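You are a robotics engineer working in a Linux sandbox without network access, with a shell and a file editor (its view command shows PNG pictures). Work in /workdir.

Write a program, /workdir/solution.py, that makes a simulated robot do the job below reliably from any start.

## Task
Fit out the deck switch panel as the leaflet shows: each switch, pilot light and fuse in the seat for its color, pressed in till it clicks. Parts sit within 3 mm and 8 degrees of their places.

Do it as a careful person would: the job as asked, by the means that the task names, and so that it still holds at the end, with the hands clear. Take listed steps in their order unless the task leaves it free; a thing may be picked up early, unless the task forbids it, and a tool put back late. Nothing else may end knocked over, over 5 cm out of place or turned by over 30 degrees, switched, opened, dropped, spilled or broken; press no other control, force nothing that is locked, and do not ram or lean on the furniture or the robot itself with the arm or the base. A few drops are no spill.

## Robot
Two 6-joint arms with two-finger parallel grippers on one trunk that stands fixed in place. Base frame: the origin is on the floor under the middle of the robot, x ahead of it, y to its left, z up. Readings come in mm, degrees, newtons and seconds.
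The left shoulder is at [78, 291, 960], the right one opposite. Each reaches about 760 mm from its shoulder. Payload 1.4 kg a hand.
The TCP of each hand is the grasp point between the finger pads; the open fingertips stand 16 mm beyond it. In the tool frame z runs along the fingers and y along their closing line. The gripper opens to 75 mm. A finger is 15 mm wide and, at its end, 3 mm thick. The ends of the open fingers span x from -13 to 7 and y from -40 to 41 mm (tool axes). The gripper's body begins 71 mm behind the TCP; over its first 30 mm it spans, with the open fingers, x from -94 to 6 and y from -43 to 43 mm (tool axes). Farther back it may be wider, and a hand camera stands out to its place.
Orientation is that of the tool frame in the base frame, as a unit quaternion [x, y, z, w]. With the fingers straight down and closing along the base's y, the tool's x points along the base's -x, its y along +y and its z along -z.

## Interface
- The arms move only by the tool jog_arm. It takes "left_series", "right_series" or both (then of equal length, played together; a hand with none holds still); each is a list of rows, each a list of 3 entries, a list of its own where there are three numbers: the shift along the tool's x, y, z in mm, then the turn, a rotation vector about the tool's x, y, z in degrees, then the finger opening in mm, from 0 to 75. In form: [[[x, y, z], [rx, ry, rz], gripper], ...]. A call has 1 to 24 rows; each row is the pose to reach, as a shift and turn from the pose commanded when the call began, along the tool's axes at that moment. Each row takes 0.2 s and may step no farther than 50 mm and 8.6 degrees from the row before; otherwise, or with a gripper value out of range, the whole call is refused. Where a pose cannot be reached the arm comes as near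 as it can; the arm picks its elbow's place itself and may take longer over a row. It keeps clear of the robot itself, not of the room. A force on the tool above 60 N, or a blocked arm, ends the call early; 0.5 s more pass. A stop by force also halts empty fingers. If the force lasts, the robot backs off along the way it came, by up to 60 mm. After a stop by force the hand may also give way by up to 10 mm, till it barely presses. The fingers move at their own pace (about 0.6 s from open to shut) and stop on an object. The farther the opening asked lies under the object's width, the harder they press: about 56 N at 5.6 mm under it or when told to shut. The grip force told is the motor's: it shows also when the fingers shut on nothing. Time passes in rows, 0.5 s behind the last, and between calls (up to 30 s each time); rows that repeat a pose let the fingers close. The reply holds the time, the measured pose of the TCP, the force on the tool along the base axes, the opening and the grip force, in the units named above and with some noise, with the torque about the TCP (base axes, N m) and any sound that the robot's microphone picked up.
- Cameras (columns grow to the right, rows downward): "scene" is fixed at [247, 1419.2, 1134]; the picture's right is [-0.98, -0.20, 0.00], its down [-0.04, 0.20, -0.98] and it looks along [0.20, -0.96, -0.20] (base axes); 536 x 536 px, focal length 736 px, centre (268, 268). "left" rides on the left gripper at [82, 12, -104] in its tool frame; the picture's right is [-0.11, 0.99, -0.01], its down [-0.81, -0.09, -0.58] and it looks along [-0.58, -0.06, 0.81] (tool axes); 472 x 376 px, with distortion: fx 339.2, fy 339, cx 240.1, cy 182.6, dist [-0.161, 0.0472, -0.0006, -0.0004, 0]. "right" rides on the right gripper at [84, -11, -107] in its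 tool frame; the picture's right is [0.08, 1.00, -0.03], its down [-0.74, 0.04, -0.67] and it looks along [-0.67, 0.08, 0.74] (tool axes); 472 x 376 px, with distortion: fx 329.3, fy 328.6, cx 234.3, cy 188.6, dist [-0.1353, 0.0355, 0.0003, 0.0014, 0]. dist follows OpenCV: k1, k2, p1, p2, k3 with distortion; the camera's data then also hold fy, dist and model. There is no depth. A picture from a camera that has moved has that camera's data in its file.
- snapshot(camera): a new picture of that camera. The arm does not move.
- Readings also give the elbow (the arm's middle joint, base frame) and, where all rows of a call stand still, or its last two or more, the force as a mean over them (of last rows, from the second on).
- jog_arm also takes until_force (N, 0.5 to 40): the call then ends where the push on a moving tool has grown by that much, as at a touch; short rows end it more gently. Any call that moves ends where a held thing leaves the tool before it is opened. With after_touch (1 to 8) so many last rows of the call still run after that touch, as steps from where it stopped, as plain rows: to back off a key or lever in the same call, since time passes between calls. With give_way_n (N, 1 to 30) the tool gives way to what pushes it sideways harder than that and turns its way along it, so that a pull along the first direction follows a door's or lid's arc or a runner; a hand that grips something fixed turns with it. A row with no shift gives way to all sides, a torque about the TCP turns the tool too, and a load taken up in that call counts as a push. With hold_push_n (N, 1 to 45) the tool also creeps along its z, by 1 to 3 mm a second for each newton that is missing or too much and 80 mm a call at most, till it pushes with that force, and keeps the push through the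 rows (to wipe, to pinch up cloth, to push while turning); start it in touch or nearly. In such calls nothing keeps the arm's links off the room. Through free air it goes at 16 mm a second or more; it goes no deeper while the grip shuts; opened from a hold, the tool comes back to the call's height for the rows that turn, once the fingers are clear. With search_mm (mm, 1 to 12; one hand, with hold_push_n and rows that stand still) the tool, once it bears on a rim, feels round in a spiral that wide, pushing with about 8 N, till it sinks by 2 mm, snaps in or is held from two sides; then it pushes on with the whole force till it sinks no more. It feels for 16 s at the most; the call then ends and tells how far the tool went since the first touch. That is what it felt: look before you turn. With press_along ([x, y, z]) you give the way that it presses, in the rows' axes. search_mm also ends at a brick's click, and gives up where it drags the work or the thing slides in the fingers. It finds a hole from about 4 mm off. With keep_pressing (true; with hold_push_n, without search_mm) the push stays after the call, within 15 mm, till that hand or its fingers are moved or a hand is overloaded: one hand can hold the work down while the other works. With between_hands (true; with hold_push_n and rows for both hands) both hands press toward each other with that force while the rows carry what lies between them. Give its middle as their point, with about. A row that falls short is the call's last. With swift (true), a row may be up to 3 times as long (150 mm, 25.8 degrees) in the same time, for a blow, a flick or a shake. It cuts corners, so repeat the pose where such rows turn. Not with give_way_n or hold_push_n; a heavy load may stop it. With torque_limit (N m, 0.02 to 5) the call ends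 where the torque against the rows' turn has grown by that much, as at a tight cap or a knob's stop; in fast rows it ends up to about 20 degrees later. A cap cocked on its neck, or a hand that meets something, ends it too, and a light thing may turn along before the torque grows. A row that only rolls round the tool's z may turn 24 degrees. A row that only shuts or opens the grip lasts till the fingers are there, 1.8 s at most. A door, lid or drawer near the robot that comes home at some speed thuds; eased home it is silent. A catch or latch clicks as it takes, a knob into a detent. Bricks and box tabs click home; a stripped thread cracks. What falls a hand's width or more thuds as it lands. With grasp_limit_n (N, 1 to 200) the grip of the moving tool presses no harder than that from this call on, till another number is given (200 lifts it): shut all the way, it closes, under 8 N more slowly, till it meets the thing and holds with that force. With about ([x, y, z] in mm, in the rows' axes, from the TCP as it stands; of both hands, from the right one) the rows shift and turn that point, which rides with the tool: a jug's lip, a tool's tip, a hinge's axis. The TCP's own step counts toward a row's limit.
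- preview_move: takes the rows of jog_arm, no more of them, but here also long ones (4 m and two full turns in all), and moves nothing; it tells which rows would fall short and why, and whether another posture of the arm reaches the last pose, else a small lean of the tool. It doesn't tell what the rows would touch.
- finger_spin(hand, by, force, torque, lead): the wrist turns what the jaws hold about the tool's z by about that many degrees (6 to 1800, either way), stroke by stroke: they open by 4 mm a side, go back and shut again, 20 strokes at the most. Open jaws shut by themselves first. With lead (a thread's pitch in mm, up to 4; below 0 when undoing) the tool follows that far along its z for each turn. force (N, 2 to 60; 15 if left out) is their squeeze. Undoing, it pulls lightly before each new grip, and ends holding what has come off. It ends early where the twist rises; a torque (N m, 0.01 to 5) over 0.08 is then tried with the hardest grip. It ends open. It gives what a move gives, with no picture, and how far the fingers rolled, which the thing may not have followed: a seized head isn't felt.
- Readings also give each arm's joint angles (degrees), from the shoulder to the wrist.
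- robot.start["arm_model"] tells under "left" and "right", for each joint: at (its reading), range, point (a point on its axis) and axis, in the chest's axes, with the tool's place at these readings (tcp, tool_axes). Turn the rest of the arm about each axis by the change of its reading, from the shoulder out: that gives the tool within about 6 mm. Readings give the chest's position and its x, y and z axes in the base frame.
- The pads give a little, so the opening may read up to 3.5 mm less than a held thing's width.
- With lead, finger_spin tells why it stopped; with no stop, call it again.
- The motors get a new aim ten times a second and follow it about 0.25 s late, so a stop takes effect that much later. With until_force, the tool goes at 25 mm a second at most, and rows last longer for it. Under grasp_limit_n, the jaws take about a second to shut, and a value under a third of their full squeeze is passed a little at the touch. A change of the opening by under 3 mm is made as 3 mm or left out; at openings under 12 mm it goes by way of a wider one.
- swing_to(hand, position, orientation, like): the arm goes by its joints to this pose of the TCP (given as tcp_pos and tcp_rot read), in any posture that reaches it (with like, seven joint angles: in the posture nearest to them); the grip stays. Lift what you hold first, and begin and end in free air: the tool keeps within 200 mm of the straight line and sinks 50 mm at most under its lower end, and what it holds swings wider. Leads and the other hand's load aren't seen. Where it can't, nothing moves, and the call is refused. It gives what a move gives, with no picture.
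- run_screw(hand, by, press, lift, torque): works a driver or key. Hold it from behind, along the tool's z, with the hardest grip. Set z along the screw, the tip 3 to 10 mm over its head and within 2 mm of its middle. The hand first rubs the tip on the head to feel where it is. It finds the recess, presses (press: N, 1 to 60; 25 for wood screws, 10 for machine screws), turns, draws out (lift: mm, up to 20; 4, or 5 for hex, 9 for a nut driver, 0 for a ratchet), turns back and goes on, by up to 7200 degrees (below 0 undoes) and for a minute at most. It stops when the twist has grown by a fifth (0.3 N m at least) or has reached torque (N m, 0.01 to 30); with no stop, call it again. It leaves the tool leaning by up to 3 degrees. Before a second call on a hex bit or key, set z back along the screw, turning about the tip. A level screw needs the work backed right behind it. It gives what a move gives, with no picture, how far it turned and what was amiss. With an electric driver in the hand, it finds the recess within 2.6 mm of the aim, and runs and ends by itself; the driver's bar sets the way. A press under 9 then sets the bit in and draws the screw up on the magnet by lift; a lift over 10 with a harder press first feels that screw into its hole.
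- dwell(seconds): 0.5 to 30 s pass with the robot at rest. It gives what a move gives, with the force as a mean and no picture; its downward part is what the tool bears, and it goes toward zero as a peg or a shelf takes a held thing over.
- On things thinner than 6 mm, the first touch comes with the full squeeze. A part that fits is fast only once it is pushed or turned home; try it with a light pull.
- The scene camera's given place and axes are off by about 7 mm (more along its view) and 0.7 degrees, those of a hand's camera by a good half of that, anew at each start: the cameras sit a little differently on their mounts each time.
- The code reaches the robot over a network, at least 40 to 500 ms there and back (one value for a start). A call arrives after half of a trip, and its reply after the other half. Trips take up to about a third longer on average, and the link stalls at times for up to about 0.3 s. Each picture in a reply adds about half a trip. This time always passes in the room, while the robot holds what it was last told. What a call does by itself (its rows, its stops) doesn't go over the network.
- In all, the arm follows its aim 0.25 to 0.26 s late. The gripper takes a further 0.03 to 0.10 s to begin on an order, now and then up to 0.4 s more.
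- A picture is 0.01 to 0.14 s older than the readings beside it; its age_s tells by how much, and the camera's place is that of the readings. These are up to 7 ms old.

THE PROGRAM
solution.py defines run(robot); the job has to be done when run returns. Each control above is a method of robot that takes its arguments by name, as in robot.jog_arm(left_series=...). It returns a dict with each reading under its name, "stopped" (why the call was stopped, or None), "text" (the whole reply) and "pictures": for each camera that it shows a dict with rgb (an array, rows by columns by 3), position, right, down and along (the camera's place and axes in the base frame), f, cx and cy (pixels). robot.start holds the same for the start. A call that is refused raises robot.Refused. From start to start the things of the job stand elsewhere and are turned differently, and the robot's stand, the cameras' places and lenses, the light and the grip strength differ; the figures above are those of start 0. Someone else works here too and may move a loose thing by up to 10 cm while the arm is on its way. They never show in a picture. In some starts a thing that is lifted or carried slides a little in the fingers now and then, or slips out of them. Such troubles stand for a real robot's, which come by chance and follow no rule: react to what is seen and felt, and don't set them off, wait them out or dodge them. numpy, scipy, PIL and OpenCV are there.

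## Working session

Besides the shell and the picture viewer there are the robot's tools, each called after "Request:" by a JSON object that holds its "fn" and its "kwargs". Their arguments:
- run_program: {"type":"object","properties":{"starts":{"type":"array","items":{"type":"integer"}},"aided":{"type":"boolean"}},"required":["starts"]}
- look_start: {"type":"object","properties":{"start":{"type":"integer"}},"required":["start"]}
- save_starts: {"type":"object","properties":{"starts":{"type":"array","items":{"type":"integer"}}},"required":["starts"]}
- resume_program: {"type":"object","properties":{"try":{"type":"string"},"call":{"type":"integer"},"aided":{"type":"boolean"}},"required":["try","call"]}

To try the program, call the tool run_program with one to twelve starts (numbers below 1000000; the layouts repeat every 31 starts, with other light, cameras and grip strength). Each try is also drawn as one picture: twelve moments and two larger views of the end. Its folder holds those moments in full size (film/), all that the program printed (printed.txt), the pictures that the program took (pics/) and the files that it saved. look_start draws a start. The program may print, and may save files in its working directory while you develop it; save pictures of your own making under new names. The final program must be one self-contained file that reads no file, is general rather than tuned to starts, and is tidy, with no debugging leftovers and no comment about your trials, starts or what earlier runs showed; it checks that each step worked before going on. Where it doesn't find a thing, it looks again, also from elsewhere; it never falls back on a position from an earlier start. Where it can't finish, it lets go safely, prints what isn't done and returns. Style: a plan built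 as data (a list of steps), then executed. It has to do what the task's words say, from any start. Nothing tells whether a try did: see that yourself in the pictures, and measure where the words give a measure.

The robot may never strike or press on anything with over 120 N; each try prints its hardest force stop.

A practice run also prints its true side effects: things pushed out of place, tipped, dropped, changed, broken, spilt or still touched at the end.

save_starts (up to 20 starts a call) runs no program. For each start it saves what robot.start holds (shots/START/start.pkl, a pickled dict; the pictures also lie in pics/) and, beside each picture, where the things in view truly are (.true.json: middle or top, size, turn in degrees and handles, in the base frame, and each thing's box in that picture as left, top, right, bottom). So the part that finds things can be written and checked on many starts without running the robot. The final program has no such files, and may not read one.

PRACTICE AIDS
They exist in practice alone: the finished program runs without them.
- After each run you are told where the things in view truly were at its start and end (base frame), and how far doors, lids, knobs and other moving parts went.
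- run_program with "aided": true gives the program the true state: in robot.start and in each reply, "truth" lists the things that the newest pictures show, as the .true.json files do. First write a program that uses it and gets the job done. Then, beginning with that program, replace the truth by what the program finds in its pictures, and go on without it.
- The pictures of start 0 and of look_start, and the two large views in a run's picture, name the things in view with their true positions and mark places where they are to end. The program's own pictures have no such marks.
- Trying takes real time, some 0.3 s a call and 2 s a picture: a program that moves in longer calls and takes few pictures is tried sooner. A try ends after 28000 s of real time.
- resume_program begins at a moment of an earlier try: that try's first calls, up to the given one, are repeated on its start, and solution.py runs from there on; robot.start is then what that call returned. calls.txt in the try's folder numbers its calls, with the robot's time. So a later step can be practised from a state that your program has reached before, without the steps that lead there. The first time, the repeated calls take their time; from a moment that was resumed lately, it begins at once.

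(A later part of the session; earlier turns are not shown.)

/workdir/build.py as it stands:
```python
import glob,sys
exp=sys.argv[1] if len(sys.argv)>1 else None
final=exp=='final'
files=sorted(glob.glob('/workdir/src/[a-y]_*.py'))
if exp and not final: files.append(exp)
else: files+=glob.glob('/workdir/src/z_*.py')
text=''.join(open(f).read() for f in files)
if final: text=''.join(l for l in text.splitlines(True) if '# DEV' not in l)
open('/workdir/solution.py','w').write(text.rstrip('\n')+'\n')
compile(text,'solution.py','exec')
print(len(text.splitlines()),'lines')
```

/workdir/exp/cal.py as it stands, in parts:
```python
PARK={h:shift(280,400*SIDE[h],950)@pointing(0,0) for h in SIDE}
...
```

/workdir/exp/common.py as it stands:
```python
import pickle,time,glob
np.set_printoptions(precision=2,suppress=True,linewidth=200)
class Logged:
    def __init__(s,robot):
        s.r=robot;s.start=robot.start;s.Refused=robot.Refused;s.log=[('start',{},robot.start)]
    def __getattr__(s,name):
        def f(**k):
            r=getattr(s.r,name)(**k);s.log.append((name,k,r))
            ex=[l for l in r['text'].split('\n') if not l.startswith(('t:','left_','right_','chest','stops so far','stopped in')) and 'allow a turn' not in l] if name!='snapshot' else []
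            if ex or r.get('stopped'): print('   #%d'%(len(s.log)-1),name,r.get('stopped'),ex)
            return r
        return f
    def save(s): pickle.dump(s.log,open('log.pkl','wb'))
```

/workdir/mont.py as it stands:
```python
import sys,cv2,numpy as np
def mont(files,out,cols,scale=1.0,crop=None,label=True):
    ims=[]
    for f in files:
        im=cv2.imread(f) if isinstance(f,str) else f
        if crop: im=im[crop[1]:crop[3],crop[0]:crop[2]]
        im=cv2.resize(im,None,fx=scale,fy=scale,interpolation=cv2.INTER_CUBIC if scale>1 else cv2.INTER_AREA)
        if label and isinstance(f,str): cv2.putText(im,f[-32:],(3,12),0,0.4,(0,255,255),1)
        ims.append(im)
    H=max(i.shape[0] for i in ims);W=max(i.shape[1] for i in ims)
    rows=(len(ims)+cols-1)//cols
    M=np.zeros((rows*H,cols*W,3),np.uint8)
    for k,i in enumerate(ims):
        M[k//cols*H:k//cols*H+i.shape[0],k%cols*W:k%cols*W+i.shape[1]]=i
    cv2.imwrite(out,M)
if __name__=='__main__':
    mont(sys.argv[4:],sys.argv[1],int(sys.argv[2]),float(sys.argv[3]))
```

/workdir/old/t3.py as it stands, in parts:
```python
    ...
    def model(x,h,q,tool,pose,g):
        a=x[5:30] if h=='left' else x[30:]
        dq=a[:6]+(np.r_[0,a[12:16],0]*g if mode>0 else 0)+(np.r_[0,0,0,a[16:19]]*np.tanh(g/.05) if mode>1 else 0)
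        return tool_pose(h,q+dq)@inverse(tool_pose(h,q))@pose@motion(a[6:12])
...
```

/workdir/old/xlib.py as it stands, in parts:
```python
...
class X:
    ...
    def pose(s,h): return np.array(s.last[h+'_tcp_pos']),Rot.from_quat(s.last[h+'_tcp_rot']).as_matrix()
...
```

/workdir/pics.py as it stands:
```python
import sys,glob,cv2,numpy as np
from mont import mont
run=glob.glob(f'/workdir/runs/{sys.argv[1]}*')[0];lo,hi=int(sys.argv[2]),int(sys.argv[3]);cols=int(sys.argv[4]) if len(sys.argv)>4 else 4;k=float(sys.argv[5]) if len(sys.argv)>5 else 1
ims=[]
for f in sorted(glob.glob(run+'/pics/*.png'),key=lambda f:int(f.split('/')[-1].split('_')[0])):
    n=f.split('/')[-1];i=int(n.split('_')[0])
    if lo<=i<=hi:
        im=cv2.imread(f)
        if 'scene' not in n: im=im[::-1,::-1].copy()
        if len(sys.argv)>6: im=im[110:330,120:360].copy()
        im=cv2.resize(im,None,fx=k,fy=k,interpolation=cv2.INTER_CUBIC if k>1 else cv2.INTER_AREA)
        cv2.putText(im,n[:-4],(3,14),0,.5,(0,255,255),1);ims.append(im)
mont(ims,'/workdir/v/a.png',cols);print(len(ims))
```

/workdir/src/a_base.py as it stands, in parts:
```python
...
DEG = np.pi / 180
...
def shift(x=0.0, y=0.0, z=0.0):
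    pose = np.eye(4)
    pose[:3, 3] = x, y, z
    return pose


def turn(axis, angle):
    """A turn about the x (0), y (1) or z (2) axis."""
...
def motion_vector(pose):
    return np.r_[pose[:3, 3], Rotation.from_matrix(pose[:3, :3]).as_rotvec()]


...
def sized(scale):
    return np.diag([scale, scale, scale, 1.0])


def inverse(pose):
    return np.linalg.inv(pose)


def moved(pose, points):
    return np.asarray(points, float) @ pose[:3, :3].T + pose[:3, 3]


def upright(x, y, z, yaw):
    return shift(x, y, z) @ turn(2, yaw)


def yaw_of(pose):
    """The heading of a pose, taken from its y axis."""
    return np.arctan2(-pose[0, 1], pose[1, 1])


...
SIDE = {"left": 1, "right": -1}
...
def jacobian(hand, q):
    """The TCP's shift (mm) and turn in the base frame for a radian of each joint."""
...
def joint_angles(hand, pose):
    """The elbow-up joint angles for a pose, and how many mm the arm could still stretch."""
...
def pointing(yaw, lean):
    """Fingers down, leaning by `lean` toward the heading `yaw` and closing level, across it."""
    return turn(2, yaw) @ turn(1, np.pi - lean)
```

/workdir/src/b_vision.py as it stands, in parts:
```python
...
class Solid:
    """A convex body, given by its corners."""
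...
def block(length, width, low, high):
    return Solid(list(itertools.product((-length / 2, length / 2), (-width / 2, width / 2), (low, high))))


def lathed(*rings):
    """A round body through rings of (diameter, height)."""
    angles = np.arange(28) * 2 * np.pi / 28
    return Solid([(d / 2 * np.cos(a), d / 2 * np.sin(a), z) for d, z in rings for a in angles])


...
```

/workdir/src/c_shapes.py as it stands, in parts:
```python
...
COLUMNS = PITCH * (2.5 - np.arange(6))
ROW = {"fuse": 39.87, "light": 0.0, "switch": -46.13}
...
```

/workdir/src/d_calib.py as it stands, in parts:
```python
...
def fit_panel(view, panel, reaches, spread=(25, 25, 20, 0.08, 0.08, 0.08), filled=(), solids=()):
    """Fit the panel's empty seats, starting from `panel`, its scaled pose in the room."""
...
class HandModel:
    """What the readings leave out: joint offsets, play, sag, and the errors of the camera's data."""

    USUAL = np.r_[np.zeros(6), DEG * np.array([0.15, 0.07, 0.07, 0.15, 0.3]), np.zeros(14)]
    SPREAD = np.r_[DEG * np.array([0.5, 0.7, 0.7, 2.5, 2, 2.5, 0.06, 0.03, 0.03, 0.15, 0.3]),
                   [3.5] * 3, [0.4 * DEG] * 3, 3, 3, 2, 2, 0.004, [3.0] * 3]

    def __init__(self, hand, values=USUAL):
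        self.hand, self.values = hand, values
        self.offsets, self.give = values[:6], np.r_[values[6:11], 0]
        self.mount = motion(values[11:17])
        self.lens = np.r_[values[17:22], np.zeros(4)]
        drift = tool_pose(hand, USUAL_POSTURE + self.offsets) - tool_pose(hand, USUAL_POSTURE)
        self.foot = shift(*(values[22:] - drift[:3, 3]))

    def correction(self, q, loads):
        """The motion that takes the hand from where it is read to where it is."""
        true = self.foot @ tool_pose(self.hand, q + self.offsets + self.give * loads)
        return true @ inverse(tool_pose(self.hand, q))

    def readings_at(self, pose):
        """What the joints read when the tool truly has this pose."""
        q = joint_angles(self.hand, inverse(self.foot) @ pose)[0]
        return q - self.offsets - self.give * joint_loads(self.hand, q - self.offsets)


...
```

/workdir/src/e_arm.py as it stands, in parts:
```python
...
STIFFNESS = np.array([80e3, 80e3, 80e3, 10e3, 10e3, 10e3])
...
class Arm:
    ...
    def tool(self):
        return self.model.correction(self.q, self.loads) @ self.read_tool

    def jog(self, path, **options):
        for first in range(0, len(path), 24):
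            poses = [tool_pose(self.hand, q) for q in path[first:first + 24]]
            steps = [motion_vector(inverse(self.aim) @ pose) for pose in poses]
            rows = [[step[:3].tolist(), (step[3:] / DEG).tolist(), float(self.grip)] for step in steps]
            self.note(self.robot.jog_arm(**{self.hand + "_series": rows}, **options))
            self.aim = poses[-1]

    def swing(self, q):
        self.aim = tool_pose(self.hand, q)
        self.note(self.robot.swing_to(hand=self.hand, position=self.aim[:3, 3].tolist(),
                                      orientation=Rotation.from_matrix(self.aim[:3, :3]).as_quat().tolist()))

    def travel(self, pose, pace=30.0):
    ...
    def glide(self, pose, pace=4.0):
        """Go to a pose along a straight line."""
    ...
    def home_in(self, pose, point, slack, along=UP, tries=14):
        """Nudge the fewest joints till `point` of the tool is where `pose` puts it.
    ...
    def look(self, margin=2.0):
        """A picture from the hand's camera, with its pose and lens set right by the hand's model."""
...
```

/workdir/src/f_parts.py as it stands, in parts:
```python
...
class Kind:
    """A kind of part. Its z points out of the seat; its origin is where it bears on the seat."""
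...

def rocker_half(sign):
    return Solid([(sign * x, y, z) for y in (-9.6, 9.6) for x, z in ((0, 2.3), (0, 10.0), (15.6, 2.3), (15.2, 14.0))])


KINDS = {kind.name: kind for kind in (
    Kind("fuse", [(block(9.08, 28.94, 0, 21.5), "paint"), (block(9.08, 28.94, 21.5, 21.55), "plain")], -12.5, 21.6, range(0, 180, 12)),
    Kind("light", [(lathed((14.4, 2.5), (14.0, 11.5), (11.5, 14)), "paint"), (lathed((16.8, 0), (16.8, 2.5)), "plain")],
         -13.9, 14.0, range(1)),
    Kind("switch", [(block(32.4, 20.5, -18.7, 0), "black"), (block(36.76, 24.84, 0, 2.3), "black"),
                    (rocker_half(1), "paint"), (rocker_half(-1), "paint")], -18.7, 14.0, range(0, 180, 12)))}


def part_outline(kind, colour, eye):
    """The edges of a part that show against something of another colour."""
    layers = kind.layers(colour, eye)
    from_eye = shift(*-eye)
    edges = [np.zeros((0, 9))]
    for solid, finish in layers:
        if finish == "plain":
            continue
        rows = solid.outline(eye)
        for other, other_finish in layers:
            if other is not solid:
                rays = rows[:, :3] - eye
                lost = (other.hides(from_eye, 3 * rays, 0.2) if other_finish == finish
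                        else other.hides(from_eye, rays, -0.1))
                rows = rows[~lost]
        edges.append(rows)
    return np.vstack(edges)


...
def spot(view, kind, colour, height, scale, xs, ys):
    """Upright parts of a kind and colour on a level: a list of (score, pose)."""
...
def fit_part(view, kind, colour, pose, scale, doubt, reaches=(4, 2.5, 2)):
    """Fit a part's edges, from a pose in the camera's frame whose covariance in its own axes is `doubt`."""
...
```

View /workdir/v/a.png

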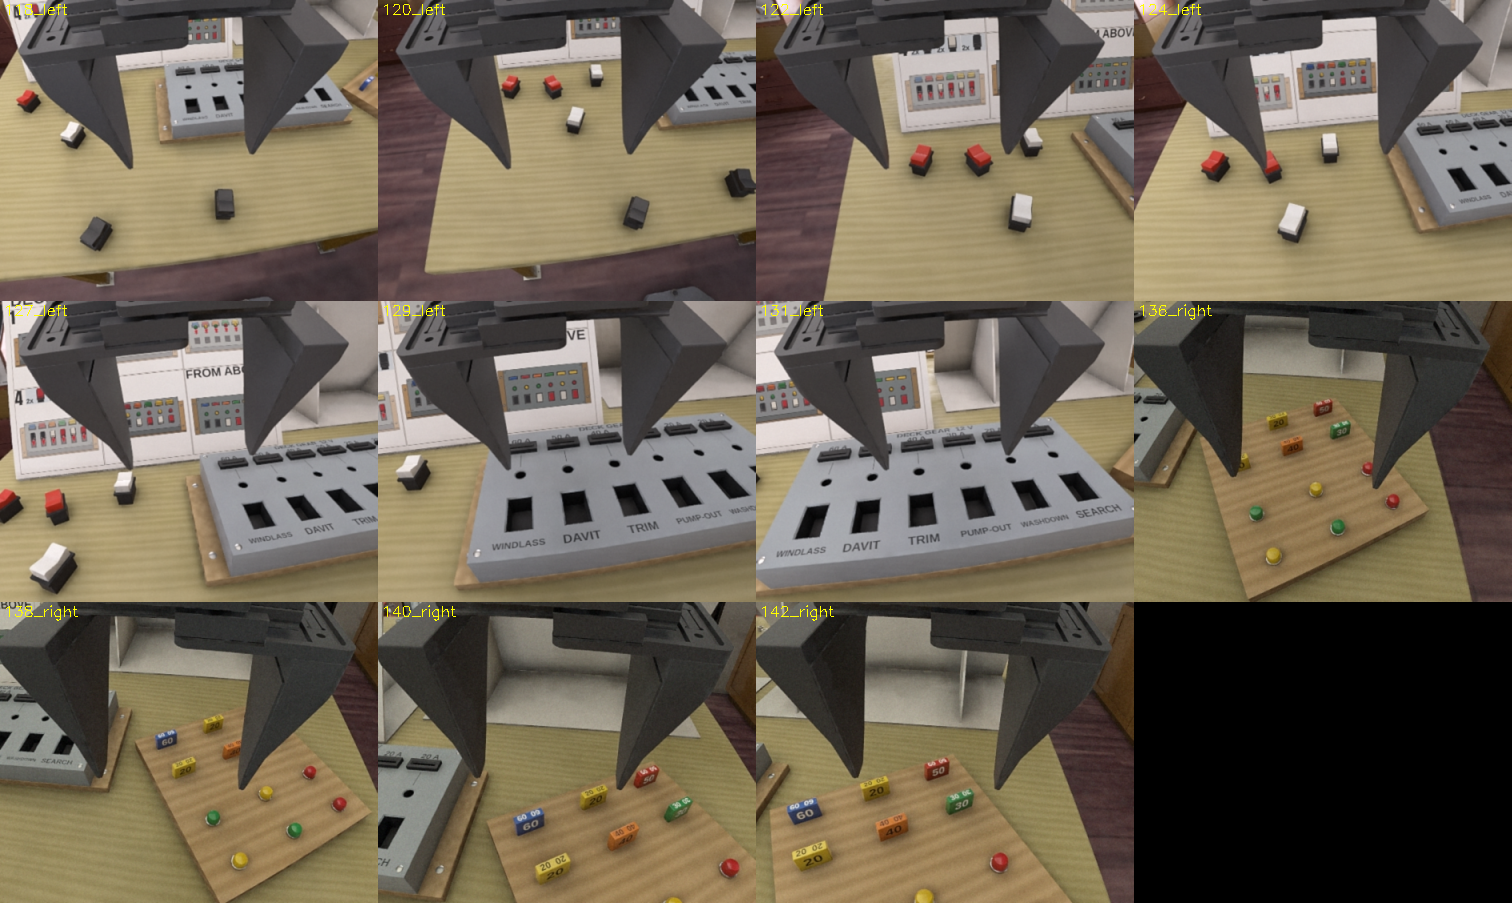

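```bash
cd /workdir && python - <<'E'
import re
s=open('src/f_parts.py').read()
a=s.index('def rocker_half');b=s.index('def part_outline')
s=s[:a]+'''def rocker_half(sign):
    return Solid([(sign * x, y, z) for y in (-9.7, 9.7) for x, z in ((0, 3.6), (0, 11.1), (15.1, 3.6), (15.1, 14.3))])


FUSE = Kind("fuse", [(block(8.4, 28.9, 0, 21.3), "paint")], -12.7, 21.3, range(0, 180, 12))
LIGHT = Kind("light", [(lathed((14.1, 4.2), (14.2, 10.8), (11.8, 14)), "paint"),
                       (lathed((16.8, 0), (16.8, 4.2)), "plain")], -13.9, 14.0, range(1))
SWITCH = Kind("switch", [(block(31.9, 20.1, -18.3, 0), "black"), (block(36.76, 24.84, 0, 3.6), "black"),
                         (rocker_half(1), "paint"), (rocker_half(-1), "paint")], -18.3, 14.3, range(0, 180, 12))
KINDS = {kind.name: kind for kind in (FUSE, LIGHT, SWITCH)}


'''+s[b:]
open('src/f_parts.py','w').write(s)
s=open('src/d_calib.py').read()
s=s.replace("USUAL = np.r_[np.zeros(6), DEG * np.array([0.15, 0.07, 0.07, 0.15, 0.3]), np.zeros(14)]","USUAL = np.r_[np.zeros(6), DEG * np.array([0.14, 0.06, 0.06, 0.22, 0.3]), np.zeros(14)]")
open('src/d_calib.py','w').write(s)
E
cat > exp/ins.py <<'E'
WIDTH={'switch':25,'light':17,'fuse':29}
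LOW={'switch':4.5,'light':3.,'fuse':5.}
def grasp(kind,lean,sc):
    R=pointing(0,lean*DEG);low=min(moved(R,[[5,0,16],[-6,0,16]])[:,2])
    return shift(-moved(R,[-1.5,0,10])[0],0,LOW[kind]*sc-low)@R
def load(robot,run):
    panel,st,truth=pickle.load(open(f'/workdir/runs/{run}/state.pkl','rb'))
    arms={h:Arm(robot,h) for h in SIDE}
    for h,a in arms.items(): a.model=HandModel(h,st[h][0]);a.aim=st[h][1]
    return arms,panel,truth
def aimq(a): return joint_angles(a.hand,a.aim)[0]
def setgrip(a,g,n=5,**k): a.grip=g;a.jog([aimq(a)]*n,**k)
def tell(a,G,S,tag):
    g=motion_vector(inverse(S)@a.tool@inverse(G));print(tag,g[:3],g[3:]/DEG,'F',a.force,'w',a.opening,a.reply[a.hand+'_finger_force'],'#',len(a.robot.log)-1)
def track(a,K,col,X,D,sc,first=False):
    v=a.look()
    if first:
        r=np.arange(-30,31,2.);c=spot(v,K,col,X[2,3],sc,X[0,3]+r,X[1,3]+r);s,Y=max(c,key=lambda c:c[0]);print('  spot',s,Y[:3,3],yaw_of(Y)/DEG)
        if K is LIGHT: Y[:3,:3]=X[:3,:3]
        X=Y if Y[:3,0]@X[:3,0]>0 else Y@turn(2,np.pi)
    f=max((fit_part(v,K,col,inverse(v.pose)@X@turn(2,w*DEG),sc,D) for w in((-12,0,12) if first and K is FUSE else(0,))),key=lambda f:f.matched)
    Y=v.pose@f.pose@sized(1/sc);g=motion_vector(inverse(X)@Y);print('  fit %.2f %d'%(f.share,f.seen),g[:3],g[3:]/DEG,'sd',np.sqrt(np.diag(f.doubt))[:3])
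    return Y,f.doubt
def pick(a,kind,col,X,G,sc):
    K=KINDS[kind];D=np.diag([6,6,1.5,.005,.005,.1 if kind!='light' else .001])**2;Q=np.diag([.5,.5,.5,.003,.003,.005])**2
    a.grip=WIDTH[kind]*sc+24
    a.travel(shift(z=80)@X@G);X,D=track(a,K,col,X,D,sc,True)
    a.travel(shift(z=28)@X@G);X,D=track(a,K,col,X,D+Q,sc);a.grip=WIDTH[kind]*sc+14
    a.glide(shift(z=1)@X@G);X,D=track(a,K,col,X,D+Q,sc);a.home_in(X@G,np.array([0,0,10.]),(.8,.8,1.5));tell(a,G,X,'at part');X,D=track(a,K,col,X,D+Q/4,sc)
    setgrip(a,0);tell(a,G,X,'shut');X,D=track(a,K,col,X,D+np.diag([.3,1,.3,.02,.02,.03])**2,sc);G2=inverse(X)@a.tool
    a.glide(shift(z=25)@a.tool);X,D=track(a,K,col,a.tool@inverse(G2),D+np.diag([.3,.3,.3,.02,.02,.01])**2,sc);G2=inverse(X)@a.tool
    g=motion_vector(G@inverse(G2));print('in hand',g[:3],g[3:]/DEG)
    a.travel(shift(z=60)@a.tool);return G2
def panelfit(a,panel,filled,solids=()):
    v=a.look();P=upright(*panel[:4])@sized(panel[4]);B=inverse(v.pose)
    f=fit_panel(v,P,(4,2,2),(1.5,1.5,1.5,.004,.004,.004),filled,[(s,B@T,m) for s,T,m in solids]);print('  panel %.2f %d'%(f.share,f.seen),f.values[:3],f.values[3:]/DEG)
    return v.pose@f.pose@inverse(P)
def hover(a,kind,S,G,panel,filled=()):
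    sc=panel[4];K=KINDS[kind];d=-K.foot*sc
    def sol(): return [(s,a.tool@inverse(G)@sized(sc),2) for s in [b for b,_ in K.bodies]+[block(10,10 if kind=='light' else 26,K.foot,0)]]
    a.travel(shift(z=d+25)@S@G);C=panelfit(a,panel,filled,sol());a.glide(shift(z=d+5)@C@S@G);C=panelfit(a,panel,filled,sol());S=C@S
    a.home_in(shift(z=d+3)@S@G,moved(inverse(G),[0,0,-d]),(.5,1.2,1.5));tell(a,G,S,'hover');return S
def push(a,pose,F):
    q=a.model.readings_at(pose[0]);J=jacobian(a.hand,q);r=pose[0][:3,:3]@pose[1];f=np.array([0,0,-F])
    g=q+J.T@np.r_[f,np.cross(r,f)]/STIFFNESS;s=aimq(a)
    a.jog(list(np.linspace(s,g,max(3,int(np.abs(g-s).max()/DEG/1.5)))[1:])+[g,g])
E
cat > exp/m5.py <<'E'
def run(robot):
    robot=Logged(robot)
    try:
        arms,panel,truth=load(robot,'014_start5');sc=panel[4];P=upright(*panel[:4]);zt=panel[2]-40.5*sc;filled=[]
        for h,kind,c,X,lean,col in(('right','fuse','green',upright(530,-264,zt+18.4*sc,30*DEG),33,5),('right','light','yellow',upright(432,-238,zt+18.4*sc,10*DEG),25,5),('left','switch','white',upright(497,363,zt+18.3*sc,-25*DEG),15,2)):
            a=arms[h]
            if kind=='fuse': c='orange'
            G=pick(a,kind,c,X,grasp(kind,lean,sc),sc)
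            S=P@shift(ROW[kind]*sc,COLUMNS[col]*sc,4.9*sc*(kind=='fuse'))@turn(2,25*DEG*(kind=='light'))
            S=hover(a,kind,S,G,panel,filled);d=-KINDS[kind].foot*sc;a.look()
            for z in (d-4,d-8,1):
                a.glide(shift(z=z)@S@G,2);tell(a,G,S,'down %.0f'%z)
            a.look()
            for F in (4,8,12,16,20,25,30,35):
                z=(a.tool@inverse(G))[2,3]-S[2,3]
                if z>d-5 and F>8: break
                push(a,(shift(z=z)@S@G,inverse(G)[:3,3]),F);tell(a,G,S,'push %d'%F)
                if 'click' in a.reply['text'] or a.reply['stopped']: print(a.reply['text']);break
            a.look()
            if a.reply['stopped']: a.aim=a.read_tool
            push(a,(a.tool,inverse(G)[:3,3]),0);tell(a,G,S,'relax');setgrip(a,WIDTH[kind]*sc+10);a.glide(shift(z=45)@a.tool,8);a.look();filled.append((kind,col))
            print([t for t in robot.log[-1][2]['truth'] if t['centre'][2]>770]);a.travel(shift(460,60*SIDE[h],880)@pointing(0,10*DEG));a.travel(PARK[h])
    finally:
        robot.save()
E
cat exp/common.py exp/cal.py exp/ins.py exp/m5.py > exp/5.py; python build.py exp/5.py; python - <<'E'
import pickle
p,st,t=pickle.load(open('/workdir/runs/014_start5/state.pkl','rb'))
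for x in t or []: print(x)
E
```

```text
945 lines
{'name': 'rocker switch', 'centre': [335.0, 312.0, 760.0], 'size': [24.0, 35.0, 31.0], 'yaw': 57.0, 'tilt': 0, 'foot_top_z': [744.0, 776.0]}
{'name': 'pilot light', 'centre': [423.0, -326.0, 762.0], 'size': [16.0, 16.0, 27.0], 'yaw': -153.0, 'tilt': 0, 'foot_top_z': [749.0, 775.0]}
{'name': 'fuse', 'centre': [539.0, -176.0, 766.0], 'size': [28.0, 9.0, 33.0], 'yaw': -60.0, 'tilt': 0, 'foot_top_z': [750.0, 782.0]}
{'name': 'rocker switch', 'centre': [353.0, 151.0, 760.0], 'size': [24.0, 35.0, 31.0], 'yaw': 80.0, 'tilt': 0, 'foot_top_z': [744.0, 776.0]}
{'name': 'pilot light', 'centre': [387.0, -264.0, 762.0], 'size': [16.0, 16.0, 27.0], 'yaw': 177.0, 'tilt': 0, 'foot_top_z': [749.0, 775.0]}
{'name': 'fuse', 'centre': [611.0, -299.0, 766.0], 'size': [28.0, 9.0, 33.0], 'yaw': 120.0, 'tilt': 0, 'foot_top_z': [750.0, 782.0]}
{'name': 'rocker switch', 'centre': [497.0, 363.0, 760.0], 'size': [24.0, 35.0, 31.0], 'yaw': -115.0, 'tilt': 0, 'foot_top_z': [744.0, 776.0]}
{'name': 'pilot light', 'centre': [432.0, -238.0, 762.0], 'size': [16.0, 16.0, 27.0], 'yaw': 0.0, 'tilt': 0, 'foot_top_z': [749.0, 775.0]}
{'name': 'fuse', 'centre': [530.0, -264.0, 766.0], 'size': [28.0, 9.0, 33.0], 'yaw': -60.0, 'tilt': 0, 'foot_top_z': [750.0, 782.0]}
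{'name': 'rocker switch', 'centre': [584.0, 391.0, 760.0], 'size': [24.0, 35.0, 31.0], 'yaw': -68.0, 'tilt': 0, 'foot_top_z': [744.0, 776.0]}
{'name': 'pilot light', 'centre': [504.0, -361.0, 762.0], 'size': [16.0, 16.0, 27.0], 'yaw': -34.0, 'tilt': 0, 'foot_top_z': [749.0, 775.0]}
{'name': 'fuse', 'centre': [566.0, -325.0, 766.0], 'size': [28.0, 9.0, 33.0], 'yaw': 120.0, 'tilt': 0, 'foot_top_z': [750.0, 782.0]}
{'name': 'pilot light', 'centre': [468.0, -299.0, 762.0], 'size': [16.0, 16.0, 27.0], 'yaw': -17.0, 'tilt': 0, 'foot_top_z': [749.0, 775.0]}
{'name': 'fuse', 'centre': [494.0, -202.0, 766.0], 'size': [28.0, 9.0, 33.0], 'yaw': 120.0, 'tilt': 0, 'foot_top_z': [750.0, 782.0]}
{'name': 'rocker switch', 'centre': [596.0, 468.0, 760.0], 'size': [24.0, 35.0, 31.0], 'yaw': -117.0, 'tilt': 0, 'foot_top_z': [744.0, 776.0]}
{'name': 'pilot light', 'centre': [458.0, -387.0, 762.0], 'size': [16.0, 16.0, 27.0], 'yaw': -22.0, 'tilt': 0, 'foot_top_z': [749.0, 775.0]}
```

Request:
{"fn": "resume_program", "kwargs": {"try": "014_start5", "call": 117, "aided": true}}

```text
start 5: the program crashed; ended at 307 s after 49 calls; force stops 0; side effects: none; picture: runs/015_start5/film.png
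truly, at the start (base frame, mm): rocker switch middle [335.0, 312.0, 760.0], turned 57.0 degrees; pilot light middle [423.0, -326.0, 762.0], turned -153.0 degrees; fuse middle [539.0, -176.0, 766.0], turned -60.0 degrees; rocker switch middle [353.0, 151.0, 760.0], turned 80.0 degrees; pilot light middle [387.0, -264.0, 762.0], turned 177.0 degrees; fuse middle [611.0, -299.0, 766.0], turned 120.0 degrees; rocker switch middle [497.0, 363.0, 760.0], turned -115.0 degrees; pilot light middle [432.0, -238.0, 762.0], turned 0.0 degrees; fuse middle [530.0, -264.0, 766.0], turned -60.0 degrees; rocker switch middle [584.0, 391.0, 760.0], turned -68.0 degrees; pilot light middle [504.0, -361.0, 762.0], turned -34.0 degrees; fuse middle [566.0, -325.0, 766.0], turned 120.0 degrees; pilot light middle [468.0, -299.0, 762.0], turned -17.0 degrees; fuse middle [494.0, -202.0, 766.0], turned 120.0 degrees; rocker switch middle [596.0, 468.0, 760.0], turned -117.0 degrees; pilot light middle [458.0, -387.0, 762.0], turned -22.0 degrees
truly, at the end (base frame, mm): rocker switch middle [335.0, 312.0, 760.0], turned 57.0 degrees; pilot light middle [423.0, -326.0, 762.0], turned -153.0 degrees; fuse middle [539.0, -176.0, 766.0], turned -60.0 degrees; rocker switch middle [353.0, 151.0, 760.0], turned 80.0 degrees; pilot light middle [387.0, -264.0, 762.0], turned 177.0 degrees; fuse middle [611.0, -299.0, 766.0], turned 120.0 degrees; rocker switch middle [497.0, 363.0, 760.0], turned -115.0 degrees; pilot light middle [432.0, -238.0, 762.0], turned 0.0 degrees; fuse middle [588.0, -55.0, 796.0], turned -90.0 degrees; rocker switch middle [584.0, 391.0, 760.0], turned -68.0 degrees; pilot light middle [504.0, -361.0, 762.0], turned -34.0 degrees; fuse middle [566.0, -325.0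, 766.0], turned 120.0 degrees; rocker switch middle [606.0, 305.0, 760.0], turned -95.0 degrees; pilot light middle [468.0, -299.0, 762.0], turned -17.0 degrees; fuse middle [494.0, -202.0, 766.0], turned 120.0 degrees; rocker switch middle [596.0, 468.0, 760.0], turned -117.0 degrees
1.8  0.5 16.2] w 26.9 50.9 # 35
push 20 [-6.29 -1.77 -4.87] [-0.5   1.48  0.38] F [-0.3 -1.1 19.6] w 26.9 51.7 # 36
push 25 [ -9.05  -3.24 -11.13] [-0.89  2.2   0.38] F [-2.3 -0.7 24.5] w 26.9 51.4 # 37
push 30 [-10.24  -3.97 -13.58] [-1.08  2.45  0.47] F [-2.5 -0.9 32.1] w 26.9 51.3 # 38
   #39 jog_arm stopped in row 4 (right hand): the arm was blocked; the commanded pose is now the measured one []
push 35 [-0.66 -2.09 -1.12] [-0.37 -0.43 -0.1 ] F [-3.6 -1.3  3.3] w 26.9 50.8 # 39
t: 288.5
left_tcp_pos: [282.5, 402.5, 953.3]
left_tcp_rot: [-0.003, 1.0, -0.003, 0.026]
left_contact_force: [0.0, 0.4, -0.9]
left_mean force: [1.5, 0.02, 0.41]
left_moment: [-0.02, 0.01, 0.01]
left_gripper_width: 75.0
left_finger_force: 0.0
left_joint angles: [-21.9, 0.7, 0.0, 109.5, 67.0, 88.6, -21.6]
left_elbow: [82.0, 309.1, 1223.9]
right_tcp_pos: [580.7, -56.5, 809.6]
right_tcp_rot: [-0.004, 0.957, -0.023, 0.288]
right_contact_force: [-3.6, -1.3, 3.3]
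right_mean force: [-2.2, -0.29, 39.15]
right_moment: [0.09, 0.02, -0.02]
right_gripper_width: 26.9
right_finger_force: 50.8
right_joint angles: [28.3, 59.4, 0.0, 57.5, 33.8, 107.3, 23.2]
right_elbow: [278.1, -183.0, 1094.1]
right joints allow a turn about the tool's z of: [90.0, -140.0]
chest position: [-0.1, 0.0, 959.9]
chest axes: [[1.0, -0.0001, 0.0001], [0.0001, 1.0, 0.0], [-0.0001, 0.0, 1.0]]
stops so far: 1
stopped in row 4 (right hand): the arm was blocked; the commanded pose is now the measured one
relax [-1.06 -1.19  0.42] [-0.22 -0.15  0.06] F [-1.8 -1.4  0.6] w 26.9 51.3 # 41
[{'name': 'fuse', 'centre': [588.0, -55.0, 796.0], 'size': [28.0, 9.0, 33.0], 'yaw': -90.0, 'tilt': 0, 'foot_top_z': [780.0, 812.0]}]
Traceback (most recent call last):
  File "solution.py", line 929, in run
    G=pick(a,kind,c,X,grasp(kind,lean,sc),sc)
  File "solution.py", line 902, in pick
    a.travel(shift(z=80)@X@G);X,D=track(a,K,col,X,D,sc,True)
                                  ~~~~~^^^^^^^^^^^^^^^^^^^^^
  File "solution.py", line 893, in track
    r=np.arange(-30,31,2.);c=spot(v,K,col,X[2,3],sc,X[0,3]+r,X[1,3]+r);s,Y=max(c,key=lambda c:c[0]);print('  spot',s,Y[:3,3],yaw_of(Y)/DEG)
                                                                           ~~~^^^^^^^^^^^^^^^^^^^^^
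ValueError: max() iterable argument is empty
```

```bash
cd /workdir && cat runs/015*/printed.txt
```

```text
  spot 0.8367300721321836 [ 522.5  -268.49  762.01] 36.00000000000001
  fit 0.77 43 [-0.08 -0.73  0.32] [-0.01  0.   -6.2 ] sd [1.44 0.43 1.3 ]
  fit 0.85 78 [ 4.65  1.43 -5.04] [-0.02 -0.   -0.13] sd [0.74 0.15 0.45]
  fit 0.81 78 [ 0.94  0.35 -0.65] [-0.02  0.01 -0.05] sd [0.63 0.14 0.23]
at part [-0.29 -0.08 -0.25] [-0.25 -0.51  0.2 ] F [-0.1 -0.3  0.6] w 41.9 0.0 # 10
  fit 0.87 78 [ 0.33 -0.68  0.15] [-0.01  0.    0.06] sd [0.54 0.13 0.19]
shut [-0.8   0.7  -0.31] [-0.21 -0.46  0.14] F [ 1.2  0.4 -0.1] w 26.9 51.5 # 12
  fit 0.68 37 [0.14 0.1  0.14] [ 0.16  0.16 -0.1 ] sd [0.58 0.42 0.22]
  fit 0.86 37 [0.06 0.05 0.11] [-0.3   0.1   0.19] sd [0.59 0.5  0.24]
in hand [ 1.   -0.55  0.56] [ 0.06  0.72 -0.06]
  panel 0.98 129 [-0.81  0.   -1.47] [-0.14  0.02 -0.01]
  panel 0.99 129 [-1.22 -0.07 -1.73] [-0.16  0.05 -0.02]
hover [ 0.02  0.16 14.24] [ 0.22 -0.11 -0.07] F [-2.  -1.  -0.6] w 26.9 51.2 # 26
down 8 [-0.55 -0.82  8.22] [-0.11 -0.19 -0.06] F [-0.4 -0.9  0.2] w 26.9 51.0 # 28
down 4 [-0.2   0.11  5.67] [ 0.   -0.04  0.04] F [-1.5 -1.3 -0.1] w 26.9 51.0 # 29
down 1 [-0.55 -0.05  1.03] [-0.    0.    0.01] F [-0.7  0.5  0.5] w 26.9 50.7 # 30
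push 4 [-1.15 -0.01  0.57] [0.02 0.13 0.08] F [0.9 0.1 3.8] w 26.9 50.8 # 32
push 8 [-1.96  0.15 -0.51] [0.04 0.32 0.26] F [-1.5  1.3  8.2] w 26.9 51.0 # 33
push 12 [-2.95 -0.34 -1.54] [-0.13  0.66  0.26] F [-1.2 -0.2 12.2] w 26.9 51.2 # 34
push 16 [-4.35 -1.11 -2.83] [-0.39  1.1   0.33] F [-1.8  0.5 16.2] w 26.9 50.9 # 35
push 20 [-6.29 -1.77 -4.87] [-0.5   1.48  0.38] F [-0.3 -1.1 19.6] w 26.9 51.7 # 36
push 25 [ -9.05  -3.24 -11.13] [-0.89  2.2   0.38] F [-2.3 -0.7 24.5] w 26.9 51.4 # 37
push 30 [-10.24  -3.97 -13.58] [-1.08  2.45  0.47] F [-2.5 -0.9 32.1] w 26.9 51.3 # 38
   #39 jog_arm stopped in row 4 (right hand): the arm was blocked; the commanded pose is now the measured one []
push 35 [-0.66 -2.09 -1.12] [-0.37 -0.43 -0.1 ] F [-3.6 -1.3  3.3] w 26.9 50.8 # 39
t: 288.5
left_tcp_pos: [282.5, 402.5, 953.3]
left_tcp_rot: [-0.003, 1.0, -0.003, 0.026]
left_contact_force: [0.0, 0.4, -0.9]
left_mean force: [1.5, 0.02, 0.41]
left_moment: [-0.02, 0.01, 0.01]
left_gripper_width: 75.0
left_finger_force: 0.0
left_joint angles: [-21.9, 0.7, 0.0, 109.5, 67.0, 88.6, -21.6]
left_elbow: [82.0, 309.1, 1223.9]
right_tcp_pos: [580.7, -56.5, 809.6]
right_tcp_rot: [-0.004, 0.957, -0.023, 0.288]
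right_contact_force: [-3.6, -1.3, 3.3]
right_mean force: [-2.2, -0.29, 39.15]
right_moment: [0.09, 0.02, -0.02]
right_gripper_width: 26.9
right_finger_force: 50.8
right_joint angles: [28.3, 59.4, 0.0, 57.5, 33.8, 107.3, 23.2]
right_elbow: [278.1, -183.0, 1094.1]
right joints allow a turn about the tool's z of: [90.0, -140.0]
chest position: [-0.1, 0.0, 959.9]
chest axes: [[1.0, -0.0001, 0.0001], [0.0001, 1.0, 0.0], [-0.0001, 0.0, 1.0]]
stops so far: 1
stopped in row 4 (right hand): the arm was blocked; the commanded pose is now the measured one
relax [-1.06 -1.19  0.42] [-0.22 -0.15  0.06] F [-1.8 -1.4  0.6] w 26.9 51.3 # 41
[{'name': 'fuse', 'centre': [588.0, -55.0, 796.0], 'size': [28.0, 9.0, 33.0], 'yaw': -90.0, 'tilt': 0, 'foot_top_z': [780.0, 812.0]}]
Traceback (most recent call last):
  File "solution.py", line 929, in run
    G=pick(a,kind,c,X,grasp(kind,lean,sc),sc)
  File "solution.py", line 902, in pick
    a.travel(shift(z=80)@X@G);X,D=track(a,K,col,X,D,sc,True)
                                  ~~~~~^^^^^^^^^^^^^^^^^^^^^
  File "solution.py", line 893, in track
    r=np.arange(-30,31,2.);c=spot(v,K,col,X[2,3],sc,X[0,3]+r,X[1,3]+r);s,Y=max(c,key=lambda c:c[0]);print('  spot',s,Y[:3,3],yaw_of(Y)/DEG)
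                                                                           ~~~^^^^^^^^^^^^^^^^^^^^^
ValueError: max() iterable argument is empty
```

```bash
cd /workdir && python pics.py 015 0 400 4 0.8; ls runs/015*/pics | head -50
```

```text
13
147_right.json
147_right.png
149_right.json
149_right.png
151_right.json
151_right.png
157_right.json
157_right.png
159_right.json
159_right.png
161_right.json
161_right.png
164_right.json
164_right.png
166_right.json
166_right.png
174_right.json
174_right.png
178_right.json
178_right.png
188_right.json
188_right.png
192_right.json
192_right.png
198_right.json
198_right.png
```

View /workdir/v/a.png

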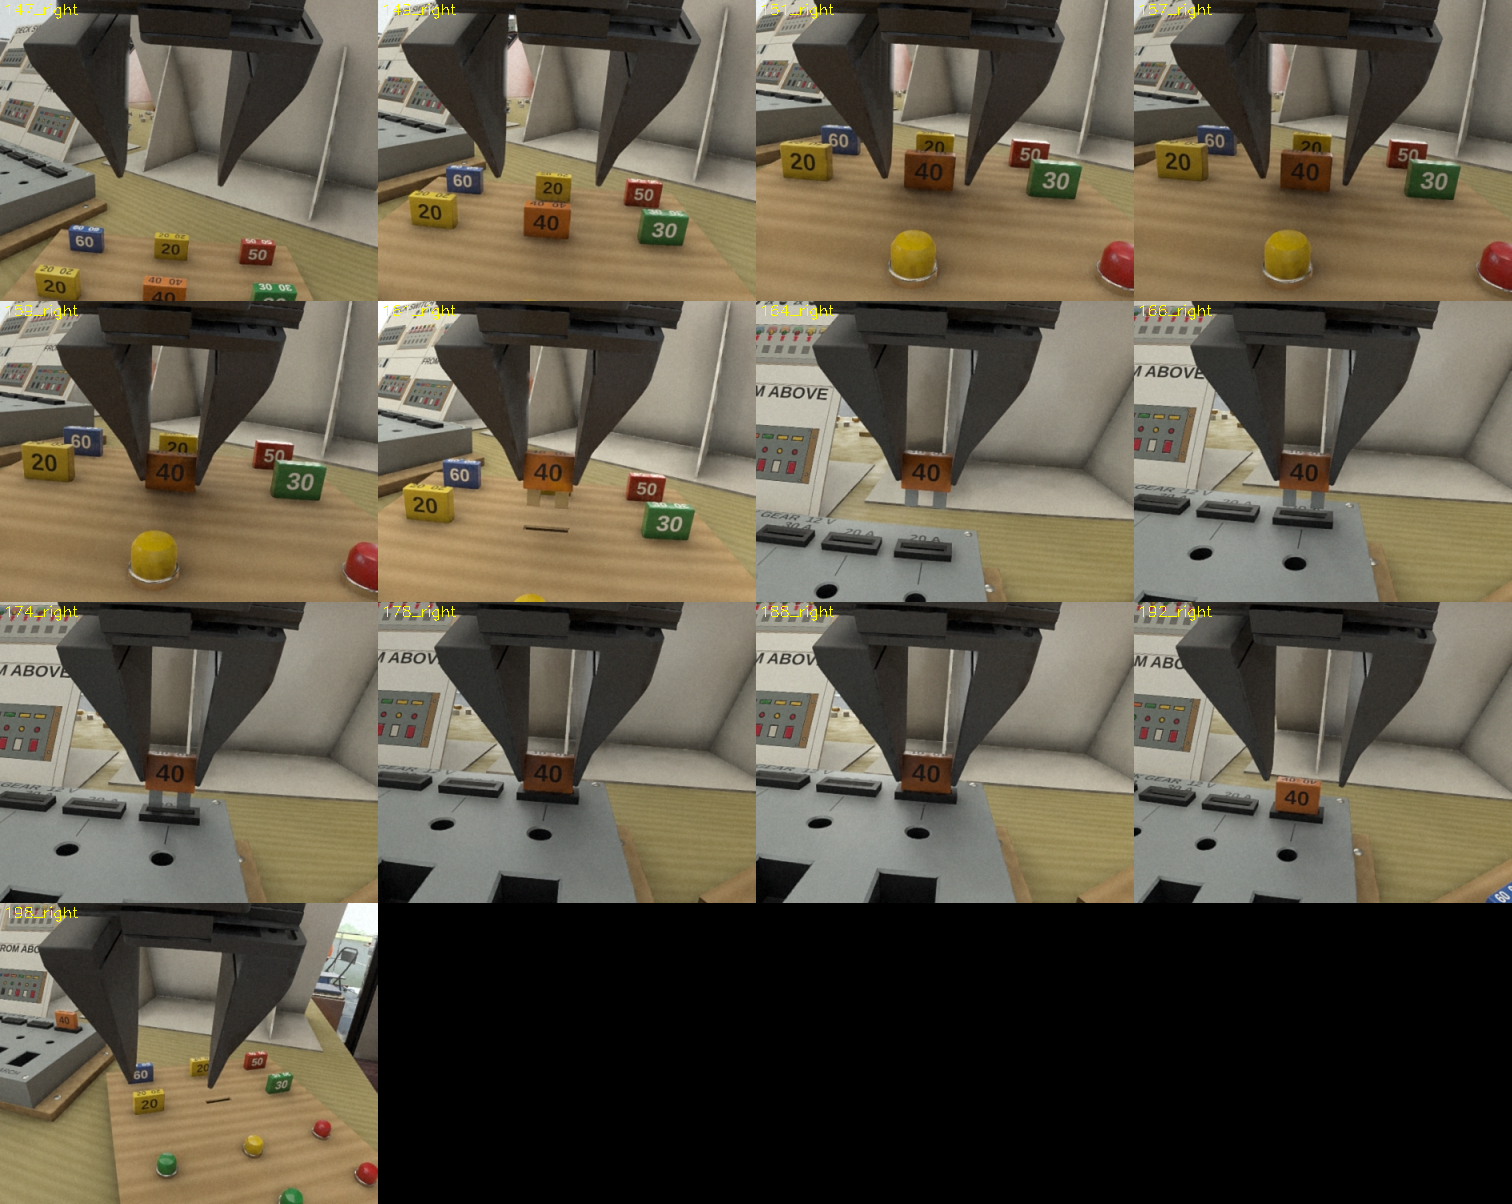

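```bash
cd /workdir && python - <<'E'
s=open('exp/ins.py').read()
s=s.replace("a.travel(shift(z=80)@X@G);X,D=track","a.travel(X@shift(-30,0,70)@G);X,D=track")
s=s.replace("g=q+J.T@np.r_[f,np.cross(r,f)]/STIFFNESS","g=q+J.T@np.r_[f,np.cross(r,f)]*(1/STIFFNESS+a.model.give*[0,1,1,1,1,0]/1e3)")
open('exp/ins.py','w').write(s)
E
cat > exp/m5.py <<'E'
def run(robot):
    robot=Logged(robot)
    try:
        arms,panel,truth=load(robot,'014_start5');sc=panel[4];P=upright(*panel[:4]);zt=panel[2]-45*sc;filled=[]
        for h,kind,c,X,lean,col in(('right','fuse','yellow',upright(494,-202,zt+18.4*sc,30*DEG),33,5),('right','light','red',upright(458,-387,zt+18.4*sc,0*DEG),25,5),('left','switch','white',upright(497,363,zt+18.3*sc,-25*DEG),15,2)):
            a=arms[h]
            G=pick(a,kind,c,X,grasp(kind,lean,sc),sc)
            S=P@shift(ROW[kind]*sc,COLUMNS[col]*sc,4.9*sc*(kind=='fuse'))@turn(2,25*DEG*(kind=='light'))
            S=hover(a,kind,S,G,panel,filled);d=-KINDS[kind].foot*sc;a.look()
            for z in (d-4,d-8,3,1):
                a.glide(shift(z=z)@S@G,2);tell(a,G,S,'down %.0f'%z)
            a.look();z=(a.tool@inverse(G))[2,3]-S[2,3]
            for F in (4,8,12,16,20,25,30,35):
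                if z>d-5 and F>8: break
                push(a,(shift(z=z)@S@G,inverse(G)[:3,3]),F);tell(a,G,S,'push %d'%F)
                if 'click' in a.reply['text'] or a.reply['stopped']: break
            a.look()
            if a.reply['stopped']: a.aim=a.read_tool
            push(a,(S@G,inverse(G)[:3,3]),0);tell(a,G,S,'relax');setgrip(a,WIDTH[kind]*sc+10);a.glide(shift(z=45)@a.tool,8);a.look();filled.append((kind,col))
            print([t for t in robot.log[-1][2]['truth'] if t['centre'][2]>770]);a.swing(a.q);a.travel(shift(460,60*SIDE[h],880)@pointing(0,10*DEG));a.travel(PARK[h])
    finally:
        robot.save()
E
cat exp/common.py exp/cal.py exp/ins.py exp/m5.py > exp/5.py; python build.py exp/5.py
```

```text
943 lines
```

Request:
{"fn": "resume_program", "kwargs": {"try": "014_start5", "call": 117, "aided": true}}

```text
start 5: the program ran to its end; ended at 411 s after 130 calls; force stops 0; side effects: none; picture: runs/016_start5/film.png
truly, at the start (base frame, mm): rocker switch middle [335.0, 312.0, 760.0], turned 57.0 degrees; pilot light middle [423.0, -326.0, 762.0], turned -153.0 degrees; fuse middle [539.0, -176.0, 766.0], turned -60.0 degrees; rocker switch middle [353.0, 151.0, 760.0], turned 80.0 degrees; pilot light middle [387.0, -264.0, 762.0], turned 177.0 degrees; fuse middle [611.0, -299.0, 766.0], turned 120.0 degrees; rocker switch middle [497.0, 363.0, 760.0], turned -115.0 degrees; pilot light middle [432.0, -238.0, 762.0], turned 0.0 degrees; fuse middle [530.0, -264.0, 766.0], turned -60.0 degrees; rocker switch middle [584.0, 391.0, 760.0], turned -68.0 degrees; pilot light middle [504.0, -361.0, 762.0], turned -34.0 degrees; fuse middle [566.0, -325.0, 766.0], turned 120.0 degrees; pilot light middle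 [468.0, -299.0, 762.0], turned -17.0 degrees; fuse middle [494.0, -202.0, 766.0], turned 120.0 degrees; rocker switch middle [596.0, 468.0, 760.0], turned -117.0 degrees; pilot light middle [458.0, -387.0, 762.0], turned -22.0 degrees
truly, at the end (base frame, mm): rocker switch middle [335.0, 312.0, 760.0], turned 57.0 degrees; pilot light middle [423.0, -326.0, 762.0], turned -153.0 degrees; fuse middle [539.0, -176.0, 766.0], turned -60.0 degrees; rocker switch middle [353.0, 151.0, 760.0], turned 80.0 degrees; pilot light middle [387.0, -264.0, 762.0], turned 177.0 degrees; fuse middle [611.0, -299.0, 766.0], turned 120.0 degrees; rocker switch middle [507.0, 79.0, 786.0], turned -90.0 degrees; pilot light middle [432.0, -238.0, 762.0], turned 0.0 degrees; fuse middle [530.0, -264.0, 766.0], turned -60.0 degrees; rocker switch middle [584.0, 391.0, 760.0], turned -68.0 degrees; pilot light middle [504.0, -361.0, 762.0], turned -34.0 degrees; fuse middle [566.0, -325.0, 766.0], turned 120.0 degrees; rocker switch middle [606.0, 305.0, 760.0], turned -95.0 degrees; pilot light middle [468.0, -299.0, 762.0], turned -17.0 degrees; fuse middle [588.0, -56.0, 800.0], turned 90.0 degrees; rocker switch middle [596.0, 468.0, 760.0], turned -117.0 degrees
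: [16.0, 16.0, 27.0], 'yaw': 3.0, 'tilt': 0, 'foot_top_z': [787.0, 814.0]}]
  spot 0.8337730870712401 [492.62 363.82 757.61] 156.0
  fit 0.88 164 [ 0.21  0.58 -0.89] [ 0.06  0.05 -0.63] sd [0.59 0.1  0.79]
  fit 0.88 164 [-0.02  0.07 -0.07] [0.05 0.07 0.08] sd [0.37 0.08 0.47]
  fit 0.94 165 [-0.12  0.39  0.1 ] [-0.06  0.11 -0.1 ] sd [0.33 0.07 0.33]
at part [0.1  0.28 0.35] [ 0.48 -0.23 -0.03] F [ 1.2 -0.1 -0.2] w 38.1 0.1 # 88
  fit 0.97 166 [-0.01  0.52  0.19] [-0.    0.07  0.1 ] sd [0.28 0.07 0.28]
shut [-0.87 -0.75 -0.18] [ 0.37 -0.08 -0.14] F [-0.8  0.2  0.2] w 22.6 50.9 # 90
  fit 0.98 100 [-0.2  -1.12 -0.13] [0.14 0.38 0.22] sd [0.29 0.16 0.29]
  fit 1.00 109 [-0.13  0.37 -0.18] [ 0.16  0.06 -0.19] sd [0.29 0.12 0.29]
in hand [ 0.53  0.01 -0.13] [-0.08  0.52  0.17]
  panel 0.98 352 [-0.72 -0.27 -0.47] [ 0.09 -0.08 -0.  ]
  panel 0.99 319 [-0.8  -0.62 -0.77] [-0.04  0.   -0.05]
hover [-0.27  0.12 20.03] [ 0.16 -0.06 -0.23] F [0.5 0.1 0.3] w 22.6 50.9 # 107
down 13 [ 0.63 -0.08 14.91] [-0.18 -0.26  0.02] F [0.5 0.  0.4] w 22.6 51.3 # 109
down 9 [0.57 0.22 9.03] [ 0.15 -0.32 -0.02] F [-3.1  2.5  0.3] w 22.6 50.4 # 110
down 3 [0.88 0.01 1.83] [ 0.04 -0.26  0.02] F [0.  0.7 0.5] w 22.6 50.8 # 111
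down 1 [0.65 0.11 1.93] [ 0.07 -0.21  0.02] F [-1.3  0.8 -0.6] w 22.6 51.0 # 112
push 4 [0.48 0.5  0.33] [ 0.19 -0.13  0.04] F [-0.2  0.8  3.1] w 22.6 50.9 # 114
push 8 [ 0.03  0.79 -0.8 ] [ 0.27 -0.02  0.05] F [ 0.9 -0.4  7.5] w 22.6 51.3 # 115
   #116 jog_arm None ['heard: snap']
push 12 [-0.74  1.15 -2.96] [0.36 0.18 0.04] F [ 1.4 -0.3  8.2] w 22.6 51.0 # 116
push 16 [-1.33  1.5  -3.88] [0.45 0.33 0.03] F [ 0.9 -1.7 15.9] w 22.6 51.1 # 117
push 20 [-2.31  1.65 -5.22] [0.51 0.64 0.03] F [-0.5 -0.6 18.7] w 22.6 51.0 # 118
push 25 [-4.42  2.74 -8.15] [0.73 1.08 0.02] F [ 1.5 -1.5 22.2] w 22.6 51.2 # 119
push 30 [ -5.7    3.3  -12.06] [0.92 1.5  0.01] F [ 3.6 -1.6 27.7] w 22.6 51.1 # 120
push 35 [ -7.02   3.69 -15.3 ] [ 1.03  1.88 -0.03] F [ 2.3 -2.2 30. ] w 22.6 50.7 # 121
relax [ 1.04  0.33 -0.07] [ 0.18 -0.22  0.04] F [-2.4  0.9  1.6] w 22.6 51.0 # 123
[{'name': 'rocker switch', 'centre': [507.0, 79.0, 786.0], 'size': [24.0, 35.0, 31.0], 'yaw': -90.0, 'tilt': 0, 'foot_top_z': [770.0, 802.0]}, {'name': 'fuse', 'centre': [588.0, -56.0, 800.0], 'size': [28.0, 9.0, 33.0], 'yaw': 90.0, 'tilt': 0, 'foot_top_z': [784.0, 817.0]}, {'name': 'pilot light', 'centre': [558.0, -51.0, 801.0], 'size': [16.0, 16.0, 27.0], 'yaw': 3.0, 'tilt': 0, 'foot_top_z': [787.0, 814.0]}]
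```

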